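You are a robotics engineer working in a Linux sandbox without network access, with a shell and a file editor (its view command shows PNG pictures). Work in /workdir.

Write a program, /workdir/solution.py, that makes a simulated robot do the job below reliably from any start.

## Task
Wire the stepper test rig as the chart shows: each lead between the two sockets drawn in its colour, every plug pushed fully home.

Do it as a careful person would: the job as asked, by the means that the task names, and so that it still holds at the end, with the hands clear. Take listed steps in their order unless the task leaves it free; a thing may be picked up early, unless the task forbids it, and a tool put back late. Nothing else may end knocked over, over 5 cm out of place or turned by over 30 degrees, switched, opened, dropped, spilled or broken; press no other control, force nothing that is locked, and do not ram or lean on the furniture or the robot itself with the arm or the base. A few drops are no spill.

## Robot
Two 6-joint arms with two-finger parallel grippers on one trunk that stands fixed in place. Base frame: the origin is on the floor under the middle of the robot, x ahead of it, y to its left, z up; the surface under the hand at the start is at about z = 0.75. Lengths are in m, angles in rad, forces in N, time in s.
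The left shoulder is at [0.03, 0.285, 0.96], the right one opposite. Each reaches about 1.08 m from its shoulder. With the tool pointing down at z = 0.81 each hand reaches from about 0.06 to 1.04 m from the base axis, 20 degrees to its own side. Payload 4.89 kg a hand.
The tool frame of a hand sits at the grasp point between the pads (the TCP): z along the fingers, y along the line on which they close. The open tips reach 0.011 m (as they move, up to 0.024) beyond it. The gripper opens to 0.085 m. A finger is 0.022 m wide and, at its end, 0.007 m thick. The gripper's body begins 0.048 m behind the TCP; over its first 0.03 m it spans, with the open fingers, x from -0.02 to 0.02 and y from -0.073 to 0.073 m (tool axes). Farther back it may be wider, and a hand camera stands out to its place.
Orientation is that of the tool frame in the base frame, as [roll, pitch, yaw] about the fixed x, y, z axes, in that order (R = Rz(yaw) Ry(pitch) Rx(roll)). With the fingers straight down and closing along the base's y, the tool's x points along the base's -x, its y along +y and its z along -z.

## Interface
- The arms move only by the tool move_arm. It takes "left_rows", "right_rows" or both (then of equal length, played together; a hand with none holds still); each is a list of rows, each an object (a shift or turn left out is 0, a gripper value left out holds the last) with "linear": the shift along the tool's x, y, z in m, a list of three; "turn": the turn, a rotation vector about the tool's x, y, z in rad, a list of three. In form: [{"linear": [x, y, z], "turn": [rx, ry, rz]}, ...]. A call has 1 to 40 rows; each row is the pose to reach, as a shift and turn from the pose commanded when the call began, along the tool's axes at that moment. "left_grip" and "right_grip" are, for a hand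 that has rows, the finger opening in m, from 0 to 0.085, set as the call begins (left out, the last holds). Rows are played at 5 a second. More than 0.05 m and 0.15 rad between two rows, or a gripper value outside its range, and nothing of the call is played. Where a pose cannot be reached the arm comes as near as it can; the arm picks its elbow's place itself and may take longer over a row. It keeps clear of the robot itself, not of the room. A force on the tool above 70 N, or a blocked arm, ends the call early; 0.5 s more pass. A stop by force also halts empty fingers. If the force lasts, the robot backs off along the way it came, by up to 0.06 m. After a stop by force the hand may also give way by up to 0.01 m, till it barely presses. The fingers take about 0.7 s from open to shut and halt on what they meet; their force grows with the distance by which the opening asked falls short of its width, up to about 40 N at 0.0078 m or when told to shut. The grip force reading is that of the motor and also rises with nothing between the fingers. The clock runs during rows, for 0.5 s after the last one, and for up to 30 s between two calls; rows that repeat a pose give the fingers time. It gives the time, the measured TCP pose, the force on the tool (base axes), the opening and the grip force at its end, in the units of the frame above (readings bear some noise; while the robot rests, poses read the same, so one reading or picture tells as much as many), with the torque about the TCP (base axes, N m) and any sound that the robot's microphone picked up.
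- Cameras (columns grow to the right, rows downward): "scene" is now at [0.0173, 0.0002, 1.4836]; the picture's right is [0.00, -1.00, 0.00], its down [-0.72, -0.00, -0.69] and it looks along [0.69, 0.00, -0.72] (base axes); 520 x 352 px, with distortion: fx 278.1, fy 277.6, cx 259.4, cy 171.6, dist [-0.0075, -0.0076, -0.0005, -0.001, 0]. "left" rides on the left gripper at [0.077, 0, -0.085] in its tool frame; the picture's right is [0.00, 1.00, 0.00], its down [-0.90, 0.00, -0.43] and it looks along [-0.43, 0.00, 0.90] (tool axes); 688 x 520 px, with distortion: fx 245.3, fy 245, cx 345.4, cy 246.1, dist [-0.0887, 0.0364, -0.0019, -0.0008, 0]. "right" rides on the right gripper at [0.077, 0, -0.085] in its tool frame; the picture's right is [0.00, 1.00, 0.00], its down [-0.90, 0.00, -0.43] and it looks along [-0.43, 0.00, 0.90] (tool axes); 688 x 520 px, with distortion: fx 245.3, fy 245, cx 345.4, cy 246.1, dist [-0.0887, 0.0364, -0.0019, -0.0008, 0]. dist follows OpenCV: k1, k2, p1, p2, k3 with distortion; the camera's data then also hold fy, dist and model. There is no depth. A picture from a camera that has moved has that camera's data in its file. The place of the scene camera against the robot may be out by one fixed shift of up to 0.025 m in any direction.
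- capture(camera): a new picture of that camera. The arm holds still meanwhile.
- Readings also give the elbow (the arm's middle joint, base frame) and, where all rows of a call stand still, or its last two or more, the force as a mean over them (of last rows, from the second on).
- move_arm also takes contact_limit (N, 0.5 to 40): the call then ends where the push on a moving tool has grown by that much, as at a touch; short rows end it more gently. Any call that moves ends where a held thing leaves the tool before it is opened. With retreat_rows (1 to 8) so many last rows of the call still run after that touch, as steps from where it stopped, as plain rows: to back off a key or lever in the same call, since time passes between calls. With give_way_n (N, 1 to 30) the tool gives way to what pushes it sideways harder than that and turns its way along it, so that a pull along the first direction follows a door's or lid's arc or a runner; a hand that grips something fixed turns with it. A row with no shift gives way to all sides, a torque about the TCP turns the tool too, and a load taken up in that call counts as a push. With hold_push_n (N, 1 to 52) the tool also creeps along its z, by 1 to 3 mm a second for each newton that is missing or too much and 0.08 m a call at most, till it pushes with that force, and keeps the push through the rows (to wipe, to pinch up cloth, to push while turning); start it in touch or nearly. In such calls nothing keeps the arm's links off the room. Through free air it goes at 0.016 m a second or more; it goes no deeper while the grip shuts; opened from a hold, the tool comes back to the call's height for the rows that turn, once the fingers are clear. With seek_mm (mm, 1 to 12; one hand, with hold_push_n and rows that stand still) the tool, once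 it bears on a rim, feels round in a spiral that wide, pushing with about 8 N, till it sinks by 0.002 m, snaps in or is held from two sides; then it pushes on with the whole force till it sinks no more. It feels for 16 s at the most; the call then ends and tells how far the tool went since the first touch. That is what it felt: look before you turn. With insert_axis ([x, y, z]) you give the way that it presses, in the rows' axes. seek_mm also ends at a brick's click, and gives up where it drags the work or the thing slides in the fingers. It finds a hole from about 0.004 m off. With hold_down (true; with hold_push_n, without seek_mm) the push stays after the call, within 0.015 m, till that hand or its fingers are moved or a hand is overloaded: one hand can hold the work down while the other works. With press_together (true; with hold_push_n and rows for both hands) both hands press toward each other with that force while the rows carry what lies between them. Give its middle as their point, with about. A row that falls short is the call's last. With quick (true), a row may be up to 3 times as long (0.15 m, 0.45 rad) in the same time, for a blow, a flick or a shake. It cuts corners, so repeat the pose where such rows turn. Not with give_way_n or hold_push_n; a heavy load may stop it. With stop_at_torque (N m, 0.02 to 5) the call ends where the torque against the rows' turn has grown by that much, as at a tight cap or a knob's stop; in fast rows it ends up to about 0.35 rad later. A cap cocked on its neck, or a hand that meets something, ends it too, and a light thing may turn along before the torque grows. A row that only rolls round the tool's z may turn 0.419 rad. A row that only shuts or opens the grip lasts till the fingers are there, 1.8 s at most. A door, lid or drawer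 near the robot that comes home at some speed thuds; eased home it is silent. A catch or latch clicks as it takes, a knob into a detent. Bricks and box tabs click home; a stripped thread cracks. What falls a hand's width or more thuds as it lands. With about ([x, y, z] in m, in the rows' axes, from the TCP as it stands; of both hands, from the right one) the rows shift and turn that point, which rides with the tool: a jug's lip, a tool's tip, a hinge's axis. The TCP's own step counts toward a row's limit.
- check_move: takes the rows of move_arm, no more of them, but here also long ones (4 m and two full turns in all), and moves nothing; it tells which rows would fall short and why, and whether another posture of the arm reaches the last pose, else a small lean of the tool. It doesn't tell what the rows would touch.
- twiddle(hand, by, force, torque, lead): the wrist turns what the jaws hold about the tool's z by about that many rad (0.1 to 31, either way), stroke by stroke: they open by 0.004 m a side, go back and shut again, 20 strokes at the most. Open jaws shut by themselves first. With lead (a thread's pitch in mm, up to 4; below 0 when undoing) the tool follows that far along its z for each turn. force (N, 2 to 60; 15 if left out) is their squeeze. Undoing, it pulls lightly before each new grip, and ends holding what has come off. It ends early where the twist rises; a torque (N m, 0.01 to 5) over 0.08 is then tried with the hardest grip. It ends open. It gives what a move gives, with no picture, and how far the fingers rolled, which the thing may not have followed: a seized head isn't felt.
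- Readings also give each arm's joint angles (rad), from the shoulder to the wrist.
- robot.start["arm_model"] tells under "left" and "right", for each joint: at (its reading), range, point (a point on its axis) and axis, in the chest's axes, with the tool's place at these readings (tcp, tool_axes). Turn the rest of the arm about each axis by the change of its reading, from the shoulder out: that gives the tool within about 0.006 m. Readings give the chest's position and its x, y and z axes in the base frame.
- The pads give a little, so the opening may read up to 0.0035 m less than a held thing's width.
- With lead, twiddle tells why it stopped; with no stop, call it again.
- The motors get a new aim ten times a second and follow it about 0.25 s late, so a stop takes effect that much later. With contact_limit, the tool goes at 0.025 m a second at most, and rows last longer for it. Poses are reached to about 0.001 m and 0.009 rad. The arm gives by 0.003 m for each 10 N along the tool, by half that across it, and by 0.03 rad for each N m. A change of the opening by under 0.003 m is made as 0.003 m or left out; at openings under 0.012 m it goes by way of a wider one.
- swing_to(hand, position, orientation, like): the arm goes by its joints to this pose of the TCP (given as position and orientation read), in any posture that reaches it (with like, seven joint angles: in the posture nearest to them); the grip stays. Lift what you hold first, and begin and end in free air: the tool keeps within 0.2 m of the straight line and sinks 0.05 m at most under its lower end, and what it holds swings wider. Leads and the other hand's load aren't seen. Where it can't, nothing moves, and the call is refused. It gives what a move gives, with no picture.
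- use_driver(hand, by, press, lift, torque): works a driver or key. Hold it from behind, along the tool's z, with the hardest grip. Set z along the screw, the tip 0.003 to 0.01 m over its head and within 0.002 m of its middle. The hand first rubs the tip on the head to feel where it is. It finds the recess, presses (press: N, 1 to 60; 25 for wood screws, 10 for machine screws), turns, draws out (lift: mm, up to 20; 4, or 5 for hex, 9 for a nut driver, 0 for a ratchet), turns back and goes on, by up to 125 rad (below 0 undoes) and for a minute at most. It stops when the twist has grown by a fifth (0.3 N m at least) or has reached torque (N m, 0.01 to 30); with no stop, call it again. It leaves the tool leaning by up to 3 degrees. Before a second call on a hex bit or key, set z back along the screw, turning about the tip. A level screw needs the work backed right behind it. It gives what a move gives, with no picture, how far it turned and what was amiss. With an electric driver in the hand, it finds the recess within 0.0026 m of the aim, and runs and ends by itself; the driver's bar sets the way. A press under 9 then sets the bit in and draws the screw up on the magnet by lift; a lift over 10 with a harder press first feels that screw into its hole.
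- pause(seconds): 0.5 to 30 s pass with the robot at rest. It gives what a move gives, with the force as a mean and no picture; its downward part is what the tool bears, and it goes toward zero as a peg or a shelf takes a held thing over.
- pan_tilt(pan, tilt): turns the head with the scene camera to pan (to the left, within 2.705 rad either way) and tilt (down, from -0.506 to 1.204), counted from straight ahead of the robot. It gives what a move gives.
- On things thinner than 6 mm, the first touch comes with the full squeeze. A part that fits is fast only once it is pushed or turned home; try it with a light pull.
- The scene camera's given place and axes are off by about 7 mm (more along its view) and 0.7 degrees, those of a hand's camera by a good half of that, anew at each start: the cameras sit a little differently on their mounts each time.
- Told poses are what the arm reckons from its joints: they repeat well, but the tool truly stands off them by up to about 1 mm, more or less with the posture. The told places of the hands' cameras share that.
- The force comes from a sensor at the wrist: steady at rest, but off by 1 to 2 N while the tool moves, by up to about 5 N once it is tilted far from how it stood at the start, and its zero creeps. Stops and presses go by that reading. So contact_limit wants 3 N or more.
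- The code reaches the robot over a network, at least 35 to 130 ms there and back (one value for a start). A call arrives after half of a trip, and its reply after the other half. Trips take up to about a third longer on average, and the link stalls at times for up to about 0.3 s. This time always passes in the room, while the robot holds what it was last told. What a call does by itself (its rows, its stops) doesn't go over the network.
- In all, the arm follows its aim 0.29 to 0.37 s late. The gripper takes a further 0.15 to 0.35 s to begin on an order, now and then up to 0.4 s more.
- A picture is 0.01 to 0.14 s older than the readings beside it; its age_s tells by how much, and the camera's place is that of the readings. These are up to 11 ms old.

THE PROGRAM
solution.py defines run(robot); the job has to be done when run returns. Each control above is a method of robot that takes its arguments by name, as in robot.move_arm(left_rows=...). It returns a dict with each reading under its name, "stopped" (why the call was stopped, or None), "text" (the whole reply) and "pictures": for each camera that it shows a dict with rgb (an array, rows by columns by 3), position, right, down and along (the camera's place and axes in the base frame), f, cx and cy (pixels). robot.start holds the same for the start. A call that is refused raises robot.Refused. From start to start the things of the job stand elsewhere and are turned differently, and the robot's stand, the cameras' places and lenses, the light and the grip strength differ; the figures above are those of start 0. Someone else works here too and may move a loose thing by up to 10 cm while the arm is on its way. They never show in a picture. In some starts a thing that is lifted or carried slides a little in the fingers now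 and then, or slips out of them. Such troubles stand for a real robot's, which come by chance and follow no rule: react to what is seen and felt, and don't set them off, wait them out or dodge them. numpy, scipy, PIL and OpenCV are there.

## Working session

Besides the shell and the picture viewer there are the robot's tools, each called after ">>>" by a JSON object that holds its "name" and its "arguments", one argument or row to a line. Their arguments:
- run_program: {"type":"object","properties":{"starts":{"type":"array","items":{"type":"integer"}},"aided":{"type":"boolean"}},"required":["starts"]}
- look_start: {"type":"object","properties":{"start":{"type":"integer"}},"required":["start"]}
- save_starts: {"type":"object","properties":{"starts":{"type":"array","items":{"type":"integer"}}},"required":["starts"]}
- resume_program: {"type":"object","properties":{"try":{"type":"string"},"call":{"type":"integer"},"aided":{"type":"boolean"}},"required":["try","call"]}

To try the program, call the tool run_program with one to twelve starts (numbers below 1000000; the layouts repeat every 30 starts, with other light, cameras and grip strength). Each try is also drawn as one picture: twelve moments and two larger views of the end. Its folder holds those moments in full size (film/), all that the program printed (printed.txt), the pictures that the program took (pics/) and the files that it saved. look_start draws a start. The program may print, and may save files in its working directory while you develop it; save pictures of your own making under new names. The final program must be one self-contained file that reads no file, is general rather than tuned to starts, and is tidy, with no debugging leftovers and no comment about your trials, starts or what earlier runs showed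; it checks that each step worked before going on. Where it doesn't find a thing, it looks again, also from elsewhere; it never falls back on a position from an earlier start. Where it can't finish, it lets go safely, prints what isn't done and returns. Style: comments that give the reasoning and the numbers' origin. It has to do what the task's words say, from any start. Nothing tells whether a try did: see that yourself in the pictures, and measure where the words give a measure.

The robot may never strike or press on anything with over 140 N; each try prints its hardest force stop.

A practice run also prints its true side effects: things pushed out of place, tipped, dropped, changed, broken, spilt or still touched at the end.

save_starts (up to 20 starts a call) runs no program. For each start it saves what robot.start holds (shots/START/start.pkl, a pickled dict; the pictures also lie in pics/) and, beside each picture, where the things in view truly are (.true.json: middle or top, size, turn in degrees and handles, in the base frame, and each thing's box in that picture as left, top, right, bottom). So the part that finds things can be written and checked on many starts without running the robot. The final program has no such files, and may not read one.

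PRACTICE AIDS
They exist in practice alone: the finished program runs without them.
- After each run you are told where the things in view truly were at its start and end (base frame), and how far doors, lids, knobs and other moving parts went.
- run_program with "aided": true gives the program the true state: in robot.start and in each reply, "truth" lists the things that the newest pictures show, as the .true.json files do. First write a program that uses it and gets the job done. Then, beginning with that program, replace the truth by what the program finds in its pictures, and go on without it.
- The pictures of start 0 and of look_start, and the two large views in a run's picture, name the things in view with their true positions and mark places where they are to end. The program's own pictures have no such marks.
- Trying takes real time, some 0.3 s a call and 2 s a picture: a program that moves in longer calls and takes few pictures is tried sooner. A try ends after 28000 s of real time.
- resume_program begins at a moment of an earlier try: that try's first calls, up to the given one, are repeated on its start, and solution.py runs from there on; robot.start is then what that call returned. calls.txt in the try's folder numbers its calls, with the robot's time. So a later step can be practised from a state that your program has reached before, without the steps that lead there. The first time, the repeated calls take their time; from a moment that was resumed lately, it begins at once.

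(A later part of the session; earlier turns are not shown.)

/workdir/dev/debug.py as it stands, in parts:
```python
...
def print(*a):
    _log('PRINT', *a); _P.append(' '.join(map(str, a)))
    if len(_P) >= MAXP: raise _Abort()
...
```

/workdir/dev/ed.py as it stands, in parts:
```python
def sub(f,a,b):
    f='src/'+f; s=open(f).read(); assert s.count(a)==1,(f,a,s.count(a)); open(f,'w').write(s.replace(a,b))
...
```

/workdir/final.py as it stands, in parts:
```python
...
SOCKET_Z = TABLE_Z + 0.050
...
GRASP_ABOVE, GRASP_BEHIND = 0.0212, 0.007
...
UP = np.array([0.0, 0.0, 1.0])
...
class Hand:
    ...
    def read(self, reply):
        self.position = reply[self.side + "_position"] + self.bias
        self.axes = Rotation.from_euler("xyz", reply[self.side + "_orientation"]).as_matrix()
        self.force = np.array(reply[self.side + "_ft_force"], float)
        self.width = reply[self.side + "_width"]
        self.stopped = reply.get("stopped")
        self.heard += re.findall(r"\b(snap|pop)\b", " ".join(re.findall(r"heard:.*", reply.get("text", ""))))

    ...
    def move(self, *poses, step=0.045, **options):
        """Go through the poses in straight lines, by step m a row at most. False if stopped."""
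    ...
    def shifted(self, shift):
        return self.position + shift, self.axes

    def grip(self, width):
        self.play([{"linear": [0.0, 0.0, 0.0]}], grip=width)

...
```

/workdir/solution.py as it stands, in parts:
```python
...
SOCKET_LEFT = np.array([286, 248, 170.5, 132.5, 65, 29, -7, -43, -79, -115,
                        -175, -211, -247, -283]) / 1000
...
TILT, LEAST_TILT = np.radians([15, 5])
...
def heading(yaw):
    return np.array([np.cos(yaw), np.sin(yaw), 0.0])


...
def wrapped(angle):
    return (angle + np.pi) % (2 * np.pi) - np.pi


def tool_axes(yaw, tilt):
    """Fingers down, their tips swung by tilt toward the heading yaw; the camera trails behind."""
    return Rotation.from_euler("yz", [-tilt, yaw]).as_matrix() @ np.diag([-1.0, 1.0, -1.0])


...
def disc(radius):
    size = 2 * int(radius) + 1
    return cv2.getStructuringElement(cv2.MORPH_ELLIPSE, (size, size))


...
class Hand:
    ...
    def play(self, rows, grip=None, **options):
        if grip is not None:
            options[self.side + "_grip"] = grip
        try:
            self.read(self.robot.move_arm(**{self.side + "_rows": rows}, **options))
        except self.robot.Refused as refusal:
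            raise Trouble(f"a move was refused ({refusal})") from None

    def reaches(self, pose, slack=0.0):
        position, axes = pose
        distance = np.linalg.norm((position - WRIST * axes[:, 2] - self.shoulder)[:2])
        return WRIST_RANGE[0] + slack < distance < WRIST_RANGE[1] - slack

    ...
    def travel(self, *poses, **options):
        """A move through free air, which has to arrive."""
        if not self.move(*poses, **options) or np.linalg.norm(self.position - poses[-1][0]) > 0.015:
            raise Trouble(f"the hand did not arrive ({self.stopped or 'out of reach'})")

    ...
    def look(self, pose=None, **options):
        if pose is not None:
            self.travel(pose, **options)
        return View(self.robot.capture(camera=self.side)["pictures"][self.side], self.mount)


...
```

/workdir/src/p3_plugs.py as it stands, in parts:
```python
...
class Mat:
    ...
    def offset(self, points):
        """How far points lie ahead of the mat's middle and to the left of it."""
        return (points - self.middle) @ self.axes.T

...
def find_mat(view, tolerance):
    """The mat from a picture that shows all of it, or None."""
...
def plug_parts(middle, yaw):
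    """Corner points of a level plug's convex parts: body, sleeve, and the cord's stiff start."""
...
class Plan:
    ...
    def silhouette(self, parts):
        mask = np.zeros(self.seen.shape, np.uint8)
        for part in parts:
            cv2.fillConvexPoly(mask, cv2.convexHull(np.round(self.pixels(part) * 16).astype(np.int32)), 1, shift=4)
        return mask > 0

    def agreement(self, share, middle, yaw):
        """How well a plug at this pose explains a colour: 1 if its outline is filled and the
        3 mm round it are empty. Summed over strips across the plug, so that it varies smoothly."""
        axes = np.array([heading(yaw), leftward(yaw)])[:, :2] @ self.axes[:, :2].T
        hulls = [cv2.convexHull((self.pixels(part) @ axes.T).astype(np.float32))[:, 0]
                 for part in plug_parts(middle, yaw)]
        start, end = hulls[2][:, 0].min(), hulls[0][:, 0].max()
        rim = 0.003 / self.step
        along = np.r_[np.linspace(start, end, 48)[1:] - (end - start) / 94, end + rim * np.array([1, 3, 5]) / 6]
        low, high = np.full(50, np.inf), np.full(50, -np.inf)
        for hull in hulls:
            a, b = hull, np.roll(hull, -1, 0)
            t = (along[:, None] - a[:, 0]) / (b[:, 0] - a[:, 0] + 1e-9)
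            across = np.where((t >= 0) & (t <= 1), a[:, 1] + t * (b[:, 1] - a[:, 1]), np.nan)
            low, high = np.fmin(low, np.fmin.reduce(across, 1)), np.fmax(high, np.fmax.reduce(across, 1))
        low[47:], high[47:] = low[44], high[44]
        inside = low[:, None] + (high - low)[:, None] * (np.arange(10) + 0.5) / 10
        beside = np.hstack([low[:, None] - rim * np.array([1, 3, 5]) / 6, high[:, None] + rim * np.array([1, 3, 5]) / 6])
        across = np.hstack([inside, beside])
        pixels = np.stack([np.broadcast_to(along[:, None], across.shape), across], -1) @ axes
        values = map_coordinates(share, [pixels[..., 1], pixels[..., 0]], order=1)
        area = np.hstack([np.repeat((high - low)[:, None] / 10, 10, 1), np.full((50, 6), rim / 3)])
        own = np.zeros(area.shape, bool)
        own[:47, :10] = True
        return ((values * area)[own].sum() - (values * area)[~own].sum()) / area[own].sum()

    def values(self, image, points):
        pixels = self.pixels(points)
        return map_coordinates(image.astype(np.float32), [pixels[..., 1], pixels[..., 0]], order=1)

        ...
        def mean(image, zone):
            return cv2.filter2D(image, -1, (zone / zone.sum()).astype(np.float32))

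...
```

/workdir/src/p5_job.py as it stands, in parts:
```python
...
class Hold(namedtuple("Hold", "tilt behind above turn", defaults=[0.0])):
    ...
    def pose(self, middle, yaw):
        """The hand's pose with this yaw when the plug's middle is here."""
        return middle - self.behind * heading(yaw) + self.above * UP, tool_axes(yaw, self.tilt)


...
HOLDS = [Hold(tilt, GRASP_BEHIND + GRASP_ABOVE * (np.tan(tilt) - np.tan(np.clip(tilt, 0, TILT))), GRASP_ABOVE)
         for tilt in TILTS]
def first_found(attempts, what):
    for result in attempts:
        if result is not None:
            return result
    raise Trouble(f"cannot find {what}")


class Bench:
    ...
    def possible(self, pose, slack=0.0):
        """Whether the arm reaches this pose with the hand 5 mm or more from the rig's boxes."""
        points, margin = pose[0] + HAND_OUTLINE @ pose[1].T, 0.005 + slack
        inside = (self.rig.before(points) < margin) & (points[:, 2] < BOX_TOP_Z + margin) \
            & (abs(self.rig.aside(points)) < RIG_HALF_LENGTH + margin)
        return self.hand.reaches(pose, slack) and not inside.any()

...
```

```bash
cd /workdir; cat src/p4_hand.py src/p6_plan.py
```

```text
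# ---------------------------------------------------------------- the hand

class Trouble(Exception):
    """A step did not work. The hand is freed, and the job goes on from a fresh look."""


class Hand:
    """One arm, steered by poses in the base frame. A pose is (TCP position, tool axes)."""

    def __init__(self, robot, side):
        self.robot, self.side, self.mount = robot, side, np.zeros(6)
        start = robot.start
        self.shoulder = np.array(start["chest position"]) \
            + np.array(start["arm_model"][side]["point"][0]) @ np.array(start["chest axes"])
        self.heard, self.bias = [], np.zeros(3)
        self.read(start)
        # The told places of the hand and of its camera disagree by up to 2 mm. Things are found
        # with the camera, so the hand's readings follow that, but for heights, which are from touch.
        self.bias[:2] = (start["pictures"][side]["position"] - self.position - self.axes @ CAMERA)[:2]
        self.read(start)

    def read(self, reply):
        self.position = reply[self.side + "_position"] + self.bias
        self.axes = Rotation.from_euler("xyz", reply[self.side + "_orientation"]).as_matrix()
        self.force = np.array(reply[self.side + "_ft_force"], float)
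        self.width = reply[self.side + "_width"]
        self.stopped = reply.get("stopped")
        self.heard += re.findall(r"\b(snap|pop)\b", " ".join(re.findall(r"heard:.*", reply.get("text", ""))))

    def play(self, rows, grip=None, **options):
        if grip is not None:
            options[self.side + "_grip"] = grip
        try:
            self.read(self.robot.move_arm(**{self.side + "_rows": rows}, **options))
        except self.robot.Refused as refusal:
            raise Trouble(f"a move was refused ({refusal})") from None

    def reaches(self, pose, slack=0.0):
        position, axes = pose
        distance = np.linalg.norm((position - WRIST * axes[:, 2] - self.shoulder)[:2])
        return WRIST_RANGE[0] + slack < distance < WRIST_RANGE[1] - slack

    def move(self, *poses, step=0.045, **options):
        """Go through the poses in straight lines, by step m a row at most. False if stopped."""
        path, (start, start_axes) = [], (self.position, self.axes)
        for end, end_axes in poses:
            turn = Rotation.from_matrix(start_axes.T @ end_axes).as_rotvec()
            # A row may turn by 0.15 rad for its 0.05 m; turns are slowed in that proportion.
            count = int(max(np.linalg.norm(end - start), np.linalg.norm(turn) / 3) / step) + 1
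            path += [(start + part * (end - start), start_axes @ Rotation.from_rotvec(part * turn).as_matrix())
                     for part in np.arange(1, count + 1) / count]
            start, start_axes = end, end_axes
        for first in range(0, len(path), 40):
            self.play([{"linear": ((position - self.position) @ self.axes).tolist(),
                        "turn": Rotation.from_matrix(self.axes.T @ axes).as_rotvec().tolist()}
                       for position, axes in path[first:first + 40]], **options)
            if self.stopped:
                return False
        return True

    def travel(self, *poses, **options):
        """A move through free air, which has to arrive."""
        if not self.move(*poses, **options) or np.linalg.norm(self.position - poses[-1][0]) > 0.015:
            raise Trouble(f"the hand did not arrive ({self.stopped or 'out of reach'})")

    def shifted(self, shift):
        return self.position + shift, self.axes

    def grip(self, width):
        self.play([{"linear": [0.0, 0.0, 0.0]}], grip=width)

    def look(self, pose=None, **options):
        if pose is not None:
            self.travel(pose, **options)
        return View(self.robot.capture(camera=self.side)["pictures"][self.side], self.mount)


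# ---------------------------------------------------------------- the job

# A plug goes to its target, a socket's number or a place on the mat. other is where the lead's
# other end is, if known. plug is None if it cannot be made out.
Move = namedtuple("Move", "colour plug target other")


class Job(Bench):
    """Which plug goes where, and when."""

    def __init__(self, robot):
        super().__init__(robot)
        self.home = set()
        # For each lead: its failed moves since the last good one, and how often it has made way.
        self.misses, self.made_way = Counter(), Counter()

    def empty(self, colour):
        return [socket for socket in self.chart[colour] if socket not in self.home]

    def other_end(self, colour, plug, plugs):
        """Where the lead's other plug is, loose or home, or None."""
        ends = [other.middle for other in plugs if other is not plug] \
            + [self.rig.sockets[socket] - BODY_HALF * self.rig.inward for socket in self.chart[colour]
               if socket in self.home]
        return ends[0] if ends else None

    def back_row(self, aside):
        """How far before the panel the back row is at this offset. It stays 0.035 m inside the
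        mat's near edge, so that the plugs outweigh the loop of cord that hangs over the table's."""
        return BACK_ROW - max(0.035 - MAT_SIZE[0] / 2 - self.mat.offset(self.rig.at(aside, BACK_ROW, MAT_Z))[0], 0)

    def free_places(self, plan, colour, aside, before, other):
        """Places on the mat where this lead's plug would have room and its cord would reach,
        the nearest to the given one first."""
        rig = self.rig
        places = np.array([rig.at(left, self.back_row(left) - nearer, MAT_Z + BODY_HALF_WIDTH)
                           for left in aside + np.arange(-60, 61) * 0.01 for nearer in np.arange(14) * 0.01])
        clearance = plan.clearance(colour)
        room = np.minimum(*(plan.values(clearance, places - back * rig.inward) for back in (0.0, 0.02)))
        # A finger reaches 0.024 m from the plug's axis, and all of the body is to lie on the mat.
        good = (room > 0.024) & (abs(self.mat.offset(places)) < MAT_SIZE / 2 - 0.008).all(1)
        if other is not None:
            apart = np.linalg.norm(places - other, axis=1)
            good &= (apart > 0.035) & (apart < SPAN - 0.04)
        # More room is worth a little distance, for plugs are often turned after they are laid.
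        cost = np.hypot(rig.aside(places) - aside, rig.before(places) - before) + 0.5 * np.maximum(0.05 - room, 0)
        return places[good][np.argsort(cost[good])]

    def shift(self, plan, colour, plug, other, aside, before, suits):
        """The move that lays a plug at the free place nearest to the given one that suits, or None.
        It stays on its own side of a loose partner, with room for a finger between the two."""
        rig, places = self.rig, self.free_places(plan, colour, aside, before, other)
        if len(self.empty(colour)) == 2 and other is not None:
            places = places[(places - other) @ rig.left * np.sign((plug.middle - other) @ rig.left) > 0.032]
        return next((Move(colour, plug, place, other) for place in places
                     if suits(place) and self.hold_for(plug, place, SLACK)), None)

    def draw_back(self, plan, colour, plug, other, before):
        """The move that takes a plug farther from the panel, within its lane across the mat."""
        rig, now = self.rig, self.rig.before(plug.middle)
        aside = rig.aside(plug.middle - (before - now) * self.mat.axes[0])
        return self.shift(plan, colour, plug, other, aside, before,
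                          lambda place: rig.before(place) > now + 0.02 and abs(rig.aside(place) - aside) < 0.025)

    def make_way(self, colour, plan):
        """Moves that draw back the loose plugs which this lead would hang over."""
        rig, ends = self.rig, SOCKET_LEFT[list(self.chart[colour])]
        for lead in self.chart:
            if lead == colour or not self.empty(lead) or self.made_way[lead] >= 7:
                continue
            plugs = sorted(plan.plugs(lead, len(self.empty(lead))), key=lambda plug: rig.before(plug.middle))
            if not any(ends.min() - 0.035 < rig.aside(plug.middle) < ends.max() + 0.035 for plug in plugs):
                continue
            for plug in plugs:
                row = self.back_row(rig.aside(plug.middle))
                if rig.before(plug.middle) < row - 0.03:
                    yield self.draw_back(plan, lead, plug, self.other_end(lead, plug, plugs),
                                         min(row, rig.before(plugs[-1].middle) + BACK_STEP))

    def make_ready(self, plan, colour, plug, other, socket):
        """The move to a place from which the hand can take this plug on to its socket."""
        rig = self.rig
        return self.shift(plan, colour, plug, other, rig.aside(plug.middle), max(rig.before(plug.middle), 0.15),
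                          lambda place: self.hold_for(Plug(place, rig.yaw, 1.0), socket, 3 * SLACK))

    def moves_for_one(self, colour, plan, plug):
        socket, other = self.empty(colour)[0], self.other_end(colour, plug, [])
        if self.hold_for(plug, socket, SLACK):
            yield Move(colour, plug, socket, other)
        yield self.make_ready(plan, colour, plug, other, socket)
        yield Move(colour, plug, None, other)

    def moves_for_two(self, colour, plan, plugs):
        """The lead keeps its U shape throughout: its left plug stays on the left and goes into
        the left socket, for a cord that is crossed over kinks up and shoves its neighbours."""
        rig, sockets = self.rig, self.empty(colour)
        others = [plugs[1].middle, plugs[0].middle]
        asides, wanted = [rig.aside(plug.middle) for plug in plugs], SOCKET_LEFT[sockets]
        # For each plug, if it went in now: how far it would be from the other, and on which side.
        spans = [np.linalg.norm(rig.sockets[sockets[i]] - BODY_HALF * rig.inward - others[i]) for i in (0, 1)]
        uncrossed = [wanted[0] - asides[1] > 0.04, asides[0] - wanted[1] > 0.04]
        ready = [self.hold_for(plugs[i], sockets[i], SLACK) for i in (0, 1)]
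        for i in np.argsort(spans):
            if uncrossed[i] and spans[i] < SPAN and ready[i]:
                # The other plug will be turned sideways, and then needs room for the hand's width.
                if rig.before(others[i]) < 0.10:
                    yield self.draw_back(plan, colour, plugs[1 - i], plugs[i].middle, 0.125)
                yield Move(colour, plugs[i], sockets[i], others[i])
        # Too far: walk. The leading plug steps ahead, if possible past the other's socket; when
        # it can get no farther, the trailing one closes up.
        way = np.sign(wanted.mean() - np.mean(asides))
        lead, trail = (0, 1) if way > 0 else (1, 0)
        goal = way * min(way * wanted[trail] + 0.07, way * asides[trail] + STRIDE)
        for i, aside in ((lead, goal), (trail, asides[lead] - way * 0.07)):
            if way * (aside - asides[i]) > 0.05:
                yield self.shift(plan, colour, plugs[i], others[i], aside, BACK_ROW,
                                 lambda place: way * (rig.aside(place) - asides[i]) > 0.04)
        for i in (lead, trail):
            if not ready[i]:
                yield self.make_ready(plan, colour, plugs[i], others[i], sockets[i])
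        # No room to walk: the leading plug goes in and draws the other after it.
        yield Move(colour, plugs[lead], sockets[lead] if ready[lead] else None, others[lead])

    def next_move(self, colour, plan):
        """The best move that brings this lead on. Where a plug cannot be gripped, the move's
        target is None."""
        count = len(self.empty(colour))
        move = next(filter(None, self.make_way(colour, plan)), None) if count == 2 else None
        if move:
            self.made_way[move.colour] += 1
            return move
        plugs = self.loose_plugs(colour, count, plan)
        if len(plugs) < count:
            return Move(colour, None, None, self.other_end(colour, None, plugs))
        return next(filter(None, self.moves_for_two(colour, plan, plugs) if count == 2
                           else self.moves_for_one(colour, plan, plugs[0])))

    def spare_place(self, plan, move, end):
        """A free place for a plug that is now at end, in the middle of the mat's depth and within
        reach of the hand as it is held."""
        rig, hold = self.rig, self.hold or HOLDS[0]
        places = [*self.free_places(plan, move.colour, rig.aside(end), 0.18, move.other),
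                  *(self.mat.resting(rig.at(part * rig.aside(end), 0.15, MAT_Z)) for part in (1.0, 0.7, 0.4))]
        return first_found((place for place in places if self.possible(hold.pose(place, rig.yaw), SLACK)),
                           "a place to lay the plug")

    def perform(self, move, plan):
        colour, plug, target, other = move
        if plug is None:
            end = plan.stray_end(colour, other)
            self.tug(colour, plan, end, end, self.spare_place(plan, move, end))
        elif target is None or self.misses[colour] >= 2:
            self.tug(colour, plan, plug.middle, plug.middle - TIP * heading(plug.yaw),
                     self.spare_place(plan, move, plug.middle))
        elif isinstance(target, int):
            self.pick(colour, plug, target)
            try:
                self.plug_in(target, other if len(self.empty(colour)) == 2 else None)
            except Trouble:
                if self.holds_plug():
                    self.lay_down(self.spare_place(plan, move, self.rig.sockets[target]))
                raise
            self.home.add(target)
        else:
            self.pick(colour, plug, target)
            self.lay_down(target)

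    def wire(self, colour):
        """Move plugs until both of this lead's are home, or too much has gone wrong."""
        troubles = 0
        for _ in range(25):
            if not self.empty(colour) or troubles >= 8:
                return
            lead = colour
            try:
                plan = self.overview()
                move = self.next_move(colour, plan)
                lead = move.colour
                self.perform(move, plan)
                self.misses[lead] = 0
            except Trouble as trouble:
                print(f"{lead} lead: {trouble}")
                troubles += 1
                # Two tries at the plug, then two at its cord, and so on in turn.
                self.misses[lead] = (self.misses[lead] + 1) % 4
                self.let_go()

    def order(self):
        """The leads from the middle of the mat outward, for the outer ones walk through the
        lanes that the inner ones leave. Of two equally far out, the one nearer its sockets."""
        plan = self.overview()
        asides = {colour: np.mean([self.rig.aside(plug.middle) for plug in plan.plugs(colour, 2)] or [1.0])
                  for colour in self.chart}
        lanes = sorted(asides, key=asides.get)
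        return sorted(lanes, key=lambda colour: (abs(2 * lanes.index(colour) + 1 - len(lanes)),
                                                 abs(SOCKET_LEFT[list(self.chart[colour])].mean() - asides[colour])))

    def inspect(self):
        """Try every plug by hand, since handling one lead can pull at another."""
        self.overview()
        for socket in sorted(self.home):
            if not self.seated(socket):
                print(f"no plug is home in {SOCKET_NAMES[socket]} any more")
                self.home.remove(socket)

    def work(self):
        self.survey()
        order = self.order()
        for _ in range(3):
            for colour in 2 * order:
                self.wire(colour)
            self.inspect()
            if len(self.home) == len(SOCKET_NAMES):
                break


def run(robot):
    job = Job(robot)
    try:
        job.work()
    except Trouble as trouble:
        print(f"Giving up: {trouble}.")
    job.let_go()
    missing = [name for socket, name in enumerate(SOCKET_NAMES) if socket not in job.home]
    print("Not done: no plug is home in " + ", ".join(missing) + "." if missing else "All seven leads are home.")
```

```bash
cd /workdir; cat src/p5_job.py
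```

```text
# ---------------------------------------------------------------- handling plugs

class Hold(namedtuple("Hold", "tilt behind above turn", defaults=[0.0])):
    """A hold on a plug: the hand's lean, how far the TCP is behind its middle and above it, and
    how far the hand is to be turned from the rig's heading when it puts the plug down."""

    def pose(self, middle, yaw):
        """The hand's pose with this yaw when the plug's middle is here."""
        return middle - self.behind * heading(yaw) + self.above * UP, tool_axes(yaw, self.tilt)


# Beyond the usual leans the TCP shifts, so that the pads still meet the middle of the body.
HOLDS = [Hold(tilt, GRASP_BEHIND + GRASP_ABOVE * (np.tan(tilt) - np.tan(np.clip(tilt, 0, TILT))), GRASP_ABOVE)
         for tilt in TILTS]


def first_found(attempts, what):
    for result in attempts:
        if result is not None:
            return result
    raise Trouble(f"cannot find {what}")


class Bench:
    """The robot at the bench: what it has measured there, and what it can do with one plug."""

    def __init__(self, robot):
        self.robot, self.hand = robot, Hand(robot, "right")
        self.mat = self.rig = self.panel = self.hold = None
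        self.chart = {}
        # How far to the left of their measured places the sockets turned out to be.
        self.felt = []
        # The force reading just before a push, and the places where a cord has been gripped.
        self.unloaded, self.tugged = np.zeros(3), []
        # Whether the held plug lay among other cords, which it might have picked up with it.
        self.entangled = False

    # ------------------------------------------------------------ looking

    def scene_views(self):
        yield View(self.robot.start["pictures"]["scene"])
        for pan, tilt in ((0.0, 0.8), (-0.4, 0.8), (0.4, 0.8), (0.0, 1.1), (0.0, 0.5)):
            self.robot.pan_tilt(pan=pan, tilt=tilt)
            yield View(self.robot.capture(camera="scene")["pictures"]["scene"])

    def survey(self):
        """Find the mat, read the chart, and measure the rig."""
        hand = self.hand
        # The right arm reaches every socket, so the left one only has to keep out of its way.
        Hand(self.robot, "left").travel((np.array([0.40, 0.62, 1.12]), tool_axes(0, 0)))
        self.mat = mat = first_found((find_mat(view, 0.06) for view in self.scene_views()), "the mat")
        ahead, left = mat.axes
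        # The rig stands about 0.2 m beyond the mat's middle, and the chart 0.2 m behind that.
        row = mat.middle + 0.19 * ahead + (SOCKET_Z - MAT_Z) * UP
        chart = mat.middle + 0.41 * ahead + 0.275 * UP
        shifts = ((0.0, 0.0), (0.03, 0.0), (0.03, 0.06), (0.03, -0.06), (0.08, 0.0))
        self.chart = first_found((read_chart(hand.look(camera_pose(
            chart + aside * left, mat.yaw, 0.84, 0.29 + back, 0.14))) for back, aside in shifts), "the chart")
        self.rig, hand.mount = first_found(
            (self.measure_rig(row + aside * left, 0.25 + back) for back, aside in shifts), "the sockets")
        self.mat = first_found((find_mat(hand.look((mat.middle + 0.06 * ahead + height * UP, tool_axes(mat.yaw, 0))),
                                         0.02) for height in (0.26, 0.32)), "the mat")
        self.panel = Panel(self.look_down(self.rig), self.rig)

    def measure_rig(self, row, distance):
        """The rig's pose and the camera's mount from a front view and five more, or None."""
        front = self.hand.look(camera_pose(row, self.mat.yaw, 0.73, distance, 0.21))
        rig = spot_rig(front)
        if rig is None:
            return None
        # Views from both sides and from above, mirrored so that their errors cancel.
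        others = [self.hand.look(camera_pose(rig.middle + aside * rig.left, rig.yaw + turn, tilt, 0.23, 0.21))
                  for aside, turn, tilt in ((-0.15, 0.55, 0.45), (-0.15, -0.55, 0.45), (0.0, 0.0, 0.25),
                                            (0.15, 0.55, 0.45), (0.15, -0.55, 0.45))]
        return calibrate([front] + others, rig)

    def look_down(self, rig, aside=0.0, height=0.27):
        return self.hand.look((rig.at(aside, 0.135, MAT_Z + height), tool_axes(rig.yaw, 0)), grip=OPENING)

    def table_plan(self, view, aside=0.0):
        """A plan of the table from the panel to its near edge."""
        return Plan(view, self.rig, self.mat, self.rig.at(aside, 0.19, MAT_Z), 0.19, 0.40, 0.001)

    def overview(self):
        """A plan of the whole mat. Rig and mat are both loose, so both are found anew."""
        rig = self.rig
        for _ in range(4):
            view = self.look_down(rig)
            rig, sure = self.panel.locate(view, rig)
            if sure:
                # Less than 1.5 mm is the noise of this measurement.
                if np.linalg.norm(rig.sockets - self.rig.sockets, axis=1).max() > 0.0015:
                    self.rig = rig
                self.mat = find_mat(view, 0.012) or self.mat
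                return self.table_plan(view)
        raise Trouble("cannot find the rig again")

    def loose_plugs(self, colour, count, plan):
        """Up to count loose plugs of this lead, from left to right. Those that the overview
        does not show are sought from nearer by, and doubtful ones are looked at closely."""
        plugs, tried = [], []
        for aside in (None, 0.0, 0.2, -0.2):
            if aside is not None:
                plan = self.table_plan(self.look_down(self.rig, aside, 0.18), aside)
            for plug in plan.plugs(colour, count + 1):
                if len(plugs) < count and all(np.linalg.norm(plug.middle - old.middle) > 0.012 for old in tried):
                    tried.append(plug)
                    if (plug.score > SURE and self.mat.bears(plug.middle)) or self.close_up(colour, plug)[0]:
                        plugs.append(plug)
            if len(plugs) == count:
                break
        return sorted(plugs, key=lambda plug: -self.rig.aside(plug.middle))

    def look_closely(self, point):
        """A fine plan of this place's surroundings, seen from as near as the arm gets."""
        rig = self.rig
        poses = (camera_pose(point + part * (self.mat.middle - point), rig.yaw, tilt, 0.17, 0.30)
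                 for part in (0.0, 0.2, 0.4, 0.6) for tilt in TILTS)
        # The hand itself stays 0.06 m from the panel.
        poses = ((position - rig.inward * max(0.06 - rig.before(position), 0), axes) for position, axes in poses)
        view = self.hand.look(first_found(filter(self.hand.reaches, poses), "a place to look from"))
        return Plan(view, rig, self.mat, point, 0.07, 0.07, 0.0005)

    def close_up(self, colour, expected):
        """This plug as a close look shows it, or None if that shows none there; and the fine plan."""
        plan = self.look_closely(expected.middle)
        plugs = [plug for plug in plan.plugs(colour, 2)
                 if plug.score > SURE and np.linalg.norm(plug.middle - expected.middle) < 0.015]
        return min(plugs, key=lambda plug: np.linalg.norm(plug.middle - expected.middle), default=None), plan

    # ------------------------------------------------------------ what the hand can do

    def possible(self, pose, slack=0.0):
        """Whether the arm reaches this pose with the hand 5 mm or more from the rig's boxes."""
        points, margin = pose[0] + HAND_OUTLINE @ pose[1].T, 0.005 + slack
        inside = (self.rig.before(points) < margin) & (points[:, 2] < BOX_TOP_Z + margin) \
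            & (abs(self.rig.aside(points)) < RIG_HALF_LENGTH + margin)
        return self.hand.reaches(pose, slack) and not inside.any()

    def wrist_turns(self, yaw):
        """For a plug or cord that points this way: the hand's yaw when it grips, and its turn from
        the rig's heading when it lets go. What points backward is gripped the wrong way round,
        and is then brought as near to facing the rig as the wrist allows."""
        askew = wrapped(yaw - self.rig.yaw)
        return (yaw, 0.0) if abs(askew) <= MOST_YAW else (yaw + np.pi, -np.sign(askew) * MOST_YAW)

    def hold_for(self, plug, target, slack=0.0):
        """The best hold that serves both where the plug lies and at its target, which is a
        socket's number or a place on the mat. None if there is none."""
        rig, to_socket = self.rig, isinstance(target, int)
        goal = rig.sockets[target] - BODY_HALF * rig.inward if to_socket else target
        yaw, turn = self.wrist_turns(plug.yaw)
        holds = (hold._replace(turn=turn) for hold in HOLDS if not to_socket or (hold.tilt >= LEAST_TILT and not turn))
        return next((hold for hold in holds if self.possible(hold.pose(plug.middle, yaw), slack)
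                     and (self.hand.reaches if to_socket else self.possible)(hold.pose(goal, rig.yaw + turn))), None)

    # ------------------------------------------------------------ picking up and laying down

    def held_middle(self, yaw):
        return self.hand.position + self.hold.behind * heading(yaw) - self.hold.above * UP

    def holds_plug(self):
        # The pads give by up to 3.5 mm, and from edge to edge the body measures 16.5 mm.
        return 0.0085 < self.hand.width < 0.0175

    def check_hold(self):
        if not self.holds_plug():
            raise Trouble("the plug is not in the fingers")

    def descend(self, pose, opening):
        """Bring the open fingers down to this pose, or as far as they go freely."""
        position, axes = pose
        # Down to 0.05 m above it, the fingertips are clear even of a plugged lead's cord.
        self.hand.travel((position + 0.07 * UP, axes), (position + 0.05 * UP, axes), grip=opening)
        self.hand.move(pose, contact_limit=6)

    def pick(self, colour, expected, target):
        """Look closely at a loose plug, and take a hold on it that suits its target."""
        hand, (plug, plan) = self.hand, self.close_up(colour, expected)
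        if plug is None:
            raise Trouble(f"the {colour} plug is not where it seemed to be")
        hold, (yaw, _) = self.hold_for(plug, target), self.wrist_turns(plug.yaw)
        if hold is None:
            raise Trouble(f"the hand cannot get at the {colour} plug")
        # The fingers come down off centre if need be, and centre the plug as they close.
        (left, right), clear = plan.finger_gaps(plug)
        self.descend(hold.pose(plug.middle + (left - right) / 2 * leftward(plug.yaw), yaw), left + right)
        offset = plug.middle - hand.position
        # A fingertip that stands on a cord still has half of the plug's height to grip.
        if -offset[2] > GRASP_ABOVE + 0.0045:
            raise Trouble("something lies under the fingers")
        hand.grip(0.0)
        self.check_hold()
        if 0.013 < hand.width < 0.016:
            raise Trouble("a cord is caught beside the plug")
        # Wider still is a plug that its cord has rolled onto an edge; its axis is higher for that.
        rolled = max(hand.width / 2 - BODY_HALF_WIDTH, 0.0)
        self.hold, self.entangled = hold._replace(behind=offset @ heading(yaw), above=-offset[2] - rolled), not clear

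    def carry(self, middle, lowest, partner=None):
        """Bring the held plug over to middle, turning it toward the rig and keeping it at the
        height lowest or more. Round a loose partner it swings in an arc like a skipping rope's,
        which lifts the cord over the neighbouring plugs instead of ploughing through them."""
        hand, rig = self.hand, self.rig
        yaw, final = rig.yaw + wrapped(np.arctan2(-hand.axes[1, 0], -hand.axes[0, 0]) - rig.yaw), rig.yaw + self.hold.turn
        start, poses = self.held_middle(yaw), []
        for part in np.linspace(0, 1, 6):
            point = start + part * (middle - start)
            point[2] = lowest
            if partner is not None:
                point[2] = max(lowest, partner[2] + np.sqrt(max(ARC ** 2 - np.sum((point - partner)[:2] ** 2), 0)))
            poses.append(self.hold.pose(point, yaw + part * (final - yaw)))
        # A cord that was caught and comes taut stops the hand before it can unplug anything.
        hand.travel(*poses, self.hold.pose(middle, final), step=0.03, **{"contact_limit": 6} if self.entangled else {})
        self.check_hold()

    def let_go(self):
        """Open the fingers, and draw them off along their own length."""
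        hand, self.hold = self.hand, None
        hand.grip(OPENING)
        hand.move(hand.shifted(-0.07 * hand.axes[:, 2]), step=0.025)

    def lay_down(self, middle):
        self.carry(middle + 0.012 * UP, middle[2] + 0.03)
        self.hand.move(self.hold.pose(middle, self.rig.yaw + self.hold.turn), contact_limit=6)
        self.let_go()

    def cord_hold(self, plan, colour, near, end):
        """A point of this cord close to near, its heading there toward its end, and the hold for
        it. A place that was gripped before has not helped, and is passed over."""
        # Upright fingers pinch a thin cord best.
        holds = [Hold(tilt, 0.0, GRASP_ABOVE) for tilt in sorted(TILTS, key=abs)]
        for middle, yaw in plan.cord_holds(colour, near):
            if all(np.linalg.norm(middle - old) > 0.015 for old in self.tugged[-3:]):
                yaw += np.pi * ((end - middle) @ heading(yaw) < 0)
                for hold in holds:
                    if self.possible(hold.pose(middle, self.wrist_turns(yaw)[0]), SLACK):
                        return middle, yaw, hold
        raise Trouble(f"the hand cannot get at the {colour} cord")

    def tug(self, colour, plan, end, near, place):
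        """Lift a plug that cannot be gripped by its cord, so that it dangles, and trail it down
        at place. end is where the plug is, and near where the cord is best gripped."""
        hand = self.hand
        spot, _, _ = self.cord_hold(plan, colour, near, end)
        try:
            middle, yaw, hold = self.cord_hold(self.look_closely(spot), colour, spot, end)
        finally:
            self.tugged.append(spot)
        first, turn = self.wrist_turns(yaw)
        # The fingertips go down till they touch, and then just clear of the ground.
        self.descend(hold.pose(middle - 0.008 * UP, first), NARROW_OPENING)
        hand.move(hand.shifted(0.0015 * UP))
        hand.grip(0.0)
        # The pads give so much that the 4 mm cord can read under 1 mm; two cords read 7 mm or more.
        if not 0.0004 < hand.width < 0.007:
            raise Trouble(f"the {colour} cord is not in the fingers")
        final, length = self.rig.yaw + turn, min(np.linalg.norm(end - middle), 0.1)
        dangling, trailed = (length + 0.04) * UP, place - length * heading(final + yaw - first) + 0.008 * UP
        # A cord that comes taut stops the hand before it can pull a plug out of its socket.
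        gently = {"step": 0.02, "contact_limit": 5}
        if not hand.move(hold.pose(middle + dangling, first), hold.pose(place + dangling, self.rig.yaw),
                         hold.pose(trailed, final), **gently):
            # Most likely another lead lies over this one, so it is drawn out from under that.
            hand.move(hand.shifted((trailed[2] + hold.above - hand.position[2]) * UP), **gently)
            hand.move(hold.pose(trailed, final), **gently)
        self.let_go()

    # ------------------------------------------------------------ plugging in

    def mouth(self, socket):
        """Where a plug's middle is when its pin is about to enter this socket."""
        return self.rig.at(SOCKET_LEFT[socket] + np.median(self.felt[-5:] or [0.0]), TIP, SOCKET_Z)

    def depth(self):
        """How far the held plug's pin has gone past the sockets' mouths."""
        return TIP - self.rig.before(self.held_middle(self.rig.yaw))

    def at_depth(self, depth):
        """The hand's pose when it has moved straight in or out to this depth."""
        return self.hand.shifted((depth - self.depth()) * self.rig.inward)

    def unload(self):
        """Take the push off the arm, or the fingers would spring against the panel when they open."""
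        load = (self.unloaded - self.hand.force) @ self.rig.inward
        if load > 3:
            self.hand.move(self.at_depth(self.depth() - load / STIFFNESS))

    def push(self, depth, limit):
        """Push the held plug toward this depth until the force has grown by limit."""
        self.hand.move(self.at_depth(depth), step=0.004, contact_limit=limit)
        self.unload()

    def rock(self):
        """Ease in a plug that points down and so has stuck: raise its nose by 0.15 rad and lower
        it again, turning about the pin's tip and pushing all the while."""
        hand, rig = self.hand, self.rig
        tip = self.held_middle(rig.yaw) + TIP * rig.inward - hand.position
        hand.play([{"turn": (-0.03 * steps * rig.left @ hand.axes).tolist()} for steps in (1, 2, 3, 4, 5, 4, 3, 2, 1, 0)],
                  about=(tip @ hand.axes).tolist(), hold_push_n=12, insert_axis=(rig.inward @ hand.axes).tolist())
        self.unload()

    def regrip(self):
        """A plug that has scraped over the rim sits askew in the fingers, and jams. Let go of it,
        so that the socket straightens it, and take it again with the hand right in line."""
        hand, rig = self.hand, self.rig
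        hand.grip(NARROW_OPENING)
        self.hold = self.hold._replace(above=GRASP_ABOVE)
        hand.move(hand.shifted((SOCKET_Z + GRASP_ABOVE - hand.position[2]) * UP))
        hand.grip(0.0)
        self.check_hold()
        # Across its length the hand is twice as stiff.
        hand.move(hand.shifted((hand.force - self.unloaded) @ rig.left / (2 * STIFFNESS) * rig.left))

    def measure_slide(self):
        """How far the plug has slid back in the fingers. It is drawn away from the socket until
        its pin shows against the blank panel below."""
        view = self.hand.look(self.at_depth(-0.036), step=0.02)
        root, tip = pin_error(view, self.held_middle(self.rig.yaw), self.rig.yaw)
        # Each degree that the plug has tipped nose up makes its pin look 0.5 mm longer. From 5
        # degrees on, feeling for the hole would only turn it over in the fingers.
        if tip - root > 0.0025 or abs(root) > 0.006:
            raise Trouble("the plug has shifted in the fingers")
        return max(-root, 0.0)

    def enter(self):
        """Push the pin about half way into the socket before it. False if it finds no way in."""
        hand, rig = self.hand, self.rig
        # In line, the pin slides in with 4 to 8 N; more than that means it has met the rim.
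        self.push(0.011, 9)
        rim = self.depth()
        if rim > 0.007:
            return True
        # The depth at which the pin's tip truly passes the panel's face.
        face = min(rim, self.measure_slide())
        hand.travel(self.at_depth(rim - 0.002), step=0.01)
        hand.play([{"linear": [0.0, 0.0, 0.0]}] * 2, hold_push_n=11, seek_mm=5,
                  insert_axis=(rig.inward @ hand.axes).tolist())
        # The feeling stops by itself when the pin sinks in.
        if not hand.stopped:
            return False
        if self.depth() < face + 0.009 and self.held_middle(rig.yaw)[2] > SOCKET_Z:
            self.rock()
        # The socket bears the plug only once 8 mm of the pin are in it. If the hand has gone
        # farther than the pin is long, the plug has given way in the fingers.
        if not 0.008 < self.depth() - face < PIN:
            return False
        self.regrip()
        return True

    def plug_in(self, socket, partner):
        hand, rig = self.hand, self.rig
        # The cord's drag makes the pin droop by about half a millimetre.
        aim = self.mouth(socket) + 0.0006 * UP
        # The plug passes over those already home, and comes down 12 mm short of the panel.
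        self.carry(aim - 0.012 * rig.inward, SOCKET_Z + 0.035, partner)
        # A long move ends up to 1 mm off; two short ones take that out.
        for short in (0.008, 0.004):
            hand.travel(self.hold.pose(aim - short * rig.inward, rig.yaw))
        self.unloaded = hand.force
        hand.heard.clear()
        entered = self.enter()
        # It snaps home at about 14 N. From about 22 N on the whole rig begins to slide.
        for limit in (19, 21, 25):
            if "snap" in hand.heard or not entered:
                break
            if limit > 19:
                self.regrip()
            self.push(PIN + 0.008, limit)
        if "snap" not in hand.heard:
            hand.move(self.at_depth(min(self.depth(), -0.010)), step=0.01)
            raise Trouble(f"the plug did not go into {SOCKET_NAMES[socket]}")
        self.felt.append(rig.aside(hand.position) - SOCKET_LEFT[socket])
        self.let_go()

    def seated(self, socket):
        """Whether there is a plug in this socket that is fully home, once it has been pushed
        harder than it takes to snap in. One that gives is gripped and pushed again."""
        hand, rig = self.hand, self.rig
        home = self.mouth(socket) + PIN * rig.inward
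        hold = first_found((hold for hold in HOLDS if hand.reaches(hold.pose(home, rig.yaw))), "a way to the socket")
        # Gripped 3 mm farther back than usual, so that the fingers cannot bear on the panel.
        hold = hold._replace(behind=hold.behind + 0.003)
        firm = False
        for _ in range(3):
            self.descend(hold.pose(home, rig.yaw), OPENING)
            self.unloaded = hand.force
            hand.grip(0.0)
            if self.holds_plug():
                self.hold = hold
                before = self.depth()
                self.push(before + 18 / STIFFNESS, 19)
                firm = self.depth() - before < 0.0025
            present = self.holds_plug()
            self.let_go()
            if firm or not present:
                break
        return firm
```

```bash
cd /workdir; cat dev/ed.py; cp -r src src_v4; python3 - <<'E'
p='src/p5_job.py'
s=open(p).read()
old="""        hand.move(hand.shifted((SOCKET_Z + GRASP_ABOVE - hand.position[2]) * UP))
        hand.grip(0.0)
"""
new="""        # A move that begins under load can end 2 mm off; a second one takes that out.
        for _ in range(2):
            hand.move(hand.shifted((SOCKET_Z + GRASP_ABOVE - hand.position[2]) * UP))
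        hand.grip(0.0)
"""
assert s.count(old)==1
open(p,'w').write(s.replace(old,new))
E
awk 'length>116{print FILENAME":"FNR": "length": "$0}' src/*.py
python3 - <<'E'
import ast,re,glob
s=''.join(open(f).read() for f in sorted(glob.glob('/workdir/src/p*.py')))
t=ast.parse(s)
names=set()
for n in ast.walk(t):
    if isinstance(n,(ast.FunctionDef,ast.ClassDef)): names.add(n.name)
    if isinstance(n,ast.Name) and isinstance(n.ctx,ast.Store): names.add(n.id)
    if isinstance(n,ast.Attribute) and isinstance(n.ctx,ast.Store): names.add(n.attr)
    if isinstance(n,ast.alias): names.add(n.asname or n.name)
for n in sorted(names):
    if len(re.findall(r'\b'+n+r'\b',s))<2: print('once:',n)
# undefined globals
import builtins,symtable
st=symtable.symtable(s,'x','exec')
top={x.get_name() for x in st.get_symbols() if x.is_assigned() or x.is_imported() or x.is_namespace()}
def walk(t):
    for x in t.get_symbols():
        if x.is_global() and x.get_name() not in top and not hasattr(builtins,x.get_name()): print('undef',x.get_name(),t.get_name())
    for c in t.get_children(): walk(c)
walk(st)
E
```

```text
def sub(f,a,b):
    f='src/'+f; s=open(f).read(); assert s.count(a)==1,(f,a,s.count(a)); open(f,'w').write(s.replace(a,b))
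def between(f,a,z,b):
    f='src/'+f; s=open(f).read(); assert s.count(a)==1,(f,a,s.count(a)); i=s.index(a); j=s.index(z,i+1) if z else len(s); open(f,'w').write(s[:i]+b+s[j:])
src/p3_plugs.py:152: 121:         beside = np.hstack([low[:, None] - rim * np.array([1, 3, 5]) / 6, high[:, None] + rim * np.array([1, 3, 5]) / 6])
src/p3_plugs.py:248: 118:         own = cv2.dilate(self.silhouette(plug_parts(plug.middle, plug.yaw)).astype(np.uint8), disc(0.003 / self.step))
src/p5_job.py:61: 117:         self.mat = first_found((find_mat(hand.look((mat.middle + 0.06 * ahead + height * UP, tool_axes(mat.yaw, 0))),
src/p5_job.py:153: 119:         holds = (hold._replace(turn=turn) for hold in HOLDS if not to_socket or (hold.tilt >= LEAST_TILT and not turn))
src/p5_job.py:155: 117:                      and (self.hand.reaches if to_socket else self.possible)(hold.pose(goal, rig.yaw + turn))), None)
src/p5_job.py:198: 117:         self.hold, self.entangled = hold._replace(behind=offset @ heading(yaw), above=-offset[2] - rolled), not clear
src/p5_job.py:205: 122:         yaw, final = rig.yaw + wrapped(np.arctan2(-hand.axes[1, 0], -hand.axes[0, 0]) - rig.yaw), rig.yaw + self.hold.turn
src/p5_job.py:214: 119:         hand.travel(*poses, self.hold.pose(middle, final), step=0.03, **{"contact_limit": 6} if self.entangled else {})
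src/p5_job.py:299: 122:         hand.play([{"turn": (-0.03 * steps * rig.left @ hand.axes).tolist()} for steps in (1, 2, 3, 4, 5, 4, 3, 2, 1, 0)],
src/p5_job.py:383: 117:         hold = first_found((hold for hold in HOLDS if hand.reaches(hold.pose(home, rig.yaw))), "a way to the socket")
src/p6_plan.py:196: 117:                                                  abs(SOCKET_LEFT[list(self.chart[colour])].mean() - asides[colour])))
```

```bash
cd /workdir; PYTHONPATH=dev python3 - <<'E'
from ed import sub
sub('p3_plugs.py',"""        rim = 0.003 / self.step
        along = np.r_[np.linspace(start, end, 48)[1:] - (end - start) / 94, end + rim * np.array([1, 3, 5]) / 6]
""","""        rim = 0.003 / self.step
        outward = rim * np.array([1, 3, 5]) / 6
        along = np.r_[np.linspace(start, end, 48)[1:] - (end - start) / 94, end + outward]
""")
sub('p3_plugs.py',"""        beside = np.hstack([low[:, None] - rim * np.array([1, 3, 5]) / 6, high[:, None] + rim * np.array([1, 3, 5]) / 6])
        across = np.hstack([inside, beside])
""","""        across = np.hstack([inside, low[:, None] - outward, high[:, None] + outward])
""")
sub('p3_plugs.py',"""        own = cv2.dilate(self.silhouette(plug_parts(plug.middle, plug.yaw)).astype(np.uint8), disc(0.003 / self.step))
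        clutter = (sum(self.share.values()) > 0.6) & (own == 0)
""","""        own = self.silhouette(plug_parts(plug.middle, plug.yaw)).astype(np.uint8)
        clutter = (sum(self.share.values()) > 0.6) & (cv2.dilate(own, disc(0.003 / self.step)) == 0)
""")
sub('p5_job.py',"""        self.mat = first_found((find_mat(hand.look((mat.middle + 0.06 * ahead + height * UP, tool_axes(mat.yaw, 0))),
                                         0.02) for height in (0.26, 0.32)), "the mat")
""","""        above = [(mat.middle + 0.06 * ahead + height * UP, tool_axes(mat.yaw, 0)) for height in (0.26, 0.32)]
        self.mat = first_found((find_mat(hand.look(pose), 0.02) for pose in above), "the mat")
""")
sub('p5_job.py',"""        holds = (hold._replace(turn=turn) for hold in HOLDS if not to_socket or (hold.tilt >= LEAST_TILT and not turn))
        return next((hold for hold in holds if self.possible(hold.pose(plug.middle, yaw), slack)
                     and (self.hand.reaches if to_socket else self.possible)(hold.pose(goal, rig.yaw + turn))), None)
""","""        holds = (hold._replace(turn=turn) for hold in HOLDS
                 if not to_socket or (hold.tilt >= LEAST_TILT and not turn))
        allowed = self.hand.reaches if to_socket else self.possible
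        return next((hold for hold in holds if self.possible(hold.pose(plug.middle, yaw), slack)
                     and allowed(hold.pose(goal, rig.yaw + turn))), None)
""")
sub('p5_job.py',"""        self.hold, self.entangled = hold._replace(behind=offset @ heading(yaw), above=-offset[2] - rolled), not clear
""","""        self.hold = hold._replace(behind=offset @ heading(yaw), above=-offset[2] - rolled)
        self.entangled = not clear
""")
sub('p5_job.py',"""        yaw, final = rig.yaw + wrapped(np.arctan2(-hand.axes[1, 0], -hand.axes[0, 0]) - rig.yaw), rig.yaw + self.hold.turn
""","""        yaw = rig.yaw + wrapped(np.arctan2(-hand.axes[1, 0], -hand.axes[0, 0]) - rig.yaw)
        final = rig.yaw + self.hold.turn
""")
sub('p5_job.py',"""        hand.travel(*poses, self.hold.pose(middle, final), step=0.03, **{"contact_limit": 6} if self.entangled else {})
""","""        caution = {"contact_limit": 6} if self.entangled else {}
        hand.travel(*poses, self.hold.pose(middle, final), step=0.03, **caution)
""")
sub('p5_job.py',"""        hand.play([{"turn": (-0.03 * steps * rig.left @ hand.axes).tolist()} for steps in (1, 2, 3, 4, 5, 4, 3, 2, 1, 0)],
                  about=(tip @ hand.axes).tolist(), hold_push_n=12, insert_axis=(rig.inward @ hand.axes).tolist())
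""","""        rows = [{"turn": (-0.03 * steps * rig.left @ hand.axes).tolist()}
                for steps in (1, 2, 3, 4, 5, 4, 3, 2, 1, 0)]
        hand.play(rows, about=(tip @ hand.axes).tolist(), hold_push_n=12,
                  insert_axis=(rig.inward @ hand.axes).tolist())
""")
sub('p5_job.py',"""        hold = first_found((hold for hold in HOLDS if hand.reaches(hold.pose(home, rig.yaw))), "a way to the socket")
""","""        hold = first_found((hold for hold in HOLDS if hand.reaches(hold.pose(home, rig.yaw))),
                           "a way to the socket")
""")
sub('p6_plan.py',"""        return sorted(lanes, key=lambda colour: (abs(2 * lanes.index(colour) + 1 - len(lanes)),
                                                 abs(SOCKET_LEFT[list(self.chart[colour])].mean() - asides[colour])))
""","""        way = {colour: abs(SOCKET_LEFT[list(self.chart[colour])].mean() - asides[colour]) for colour in lanes}
        return sorted(lanes, key=lambda colour: (abs(2 * lanes.index(colour) + 1 - len(lanes)), way[colour]))
""")
E
awk 'length>116{print FILENAME":"FNR": "length": "$0}' src/*.py; dev/build.sh final; grep -n -i -E "trial|run 0|start [0-9]|debug|truth|earlier|aided" solution.py
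```

```text
1374 final.py
```

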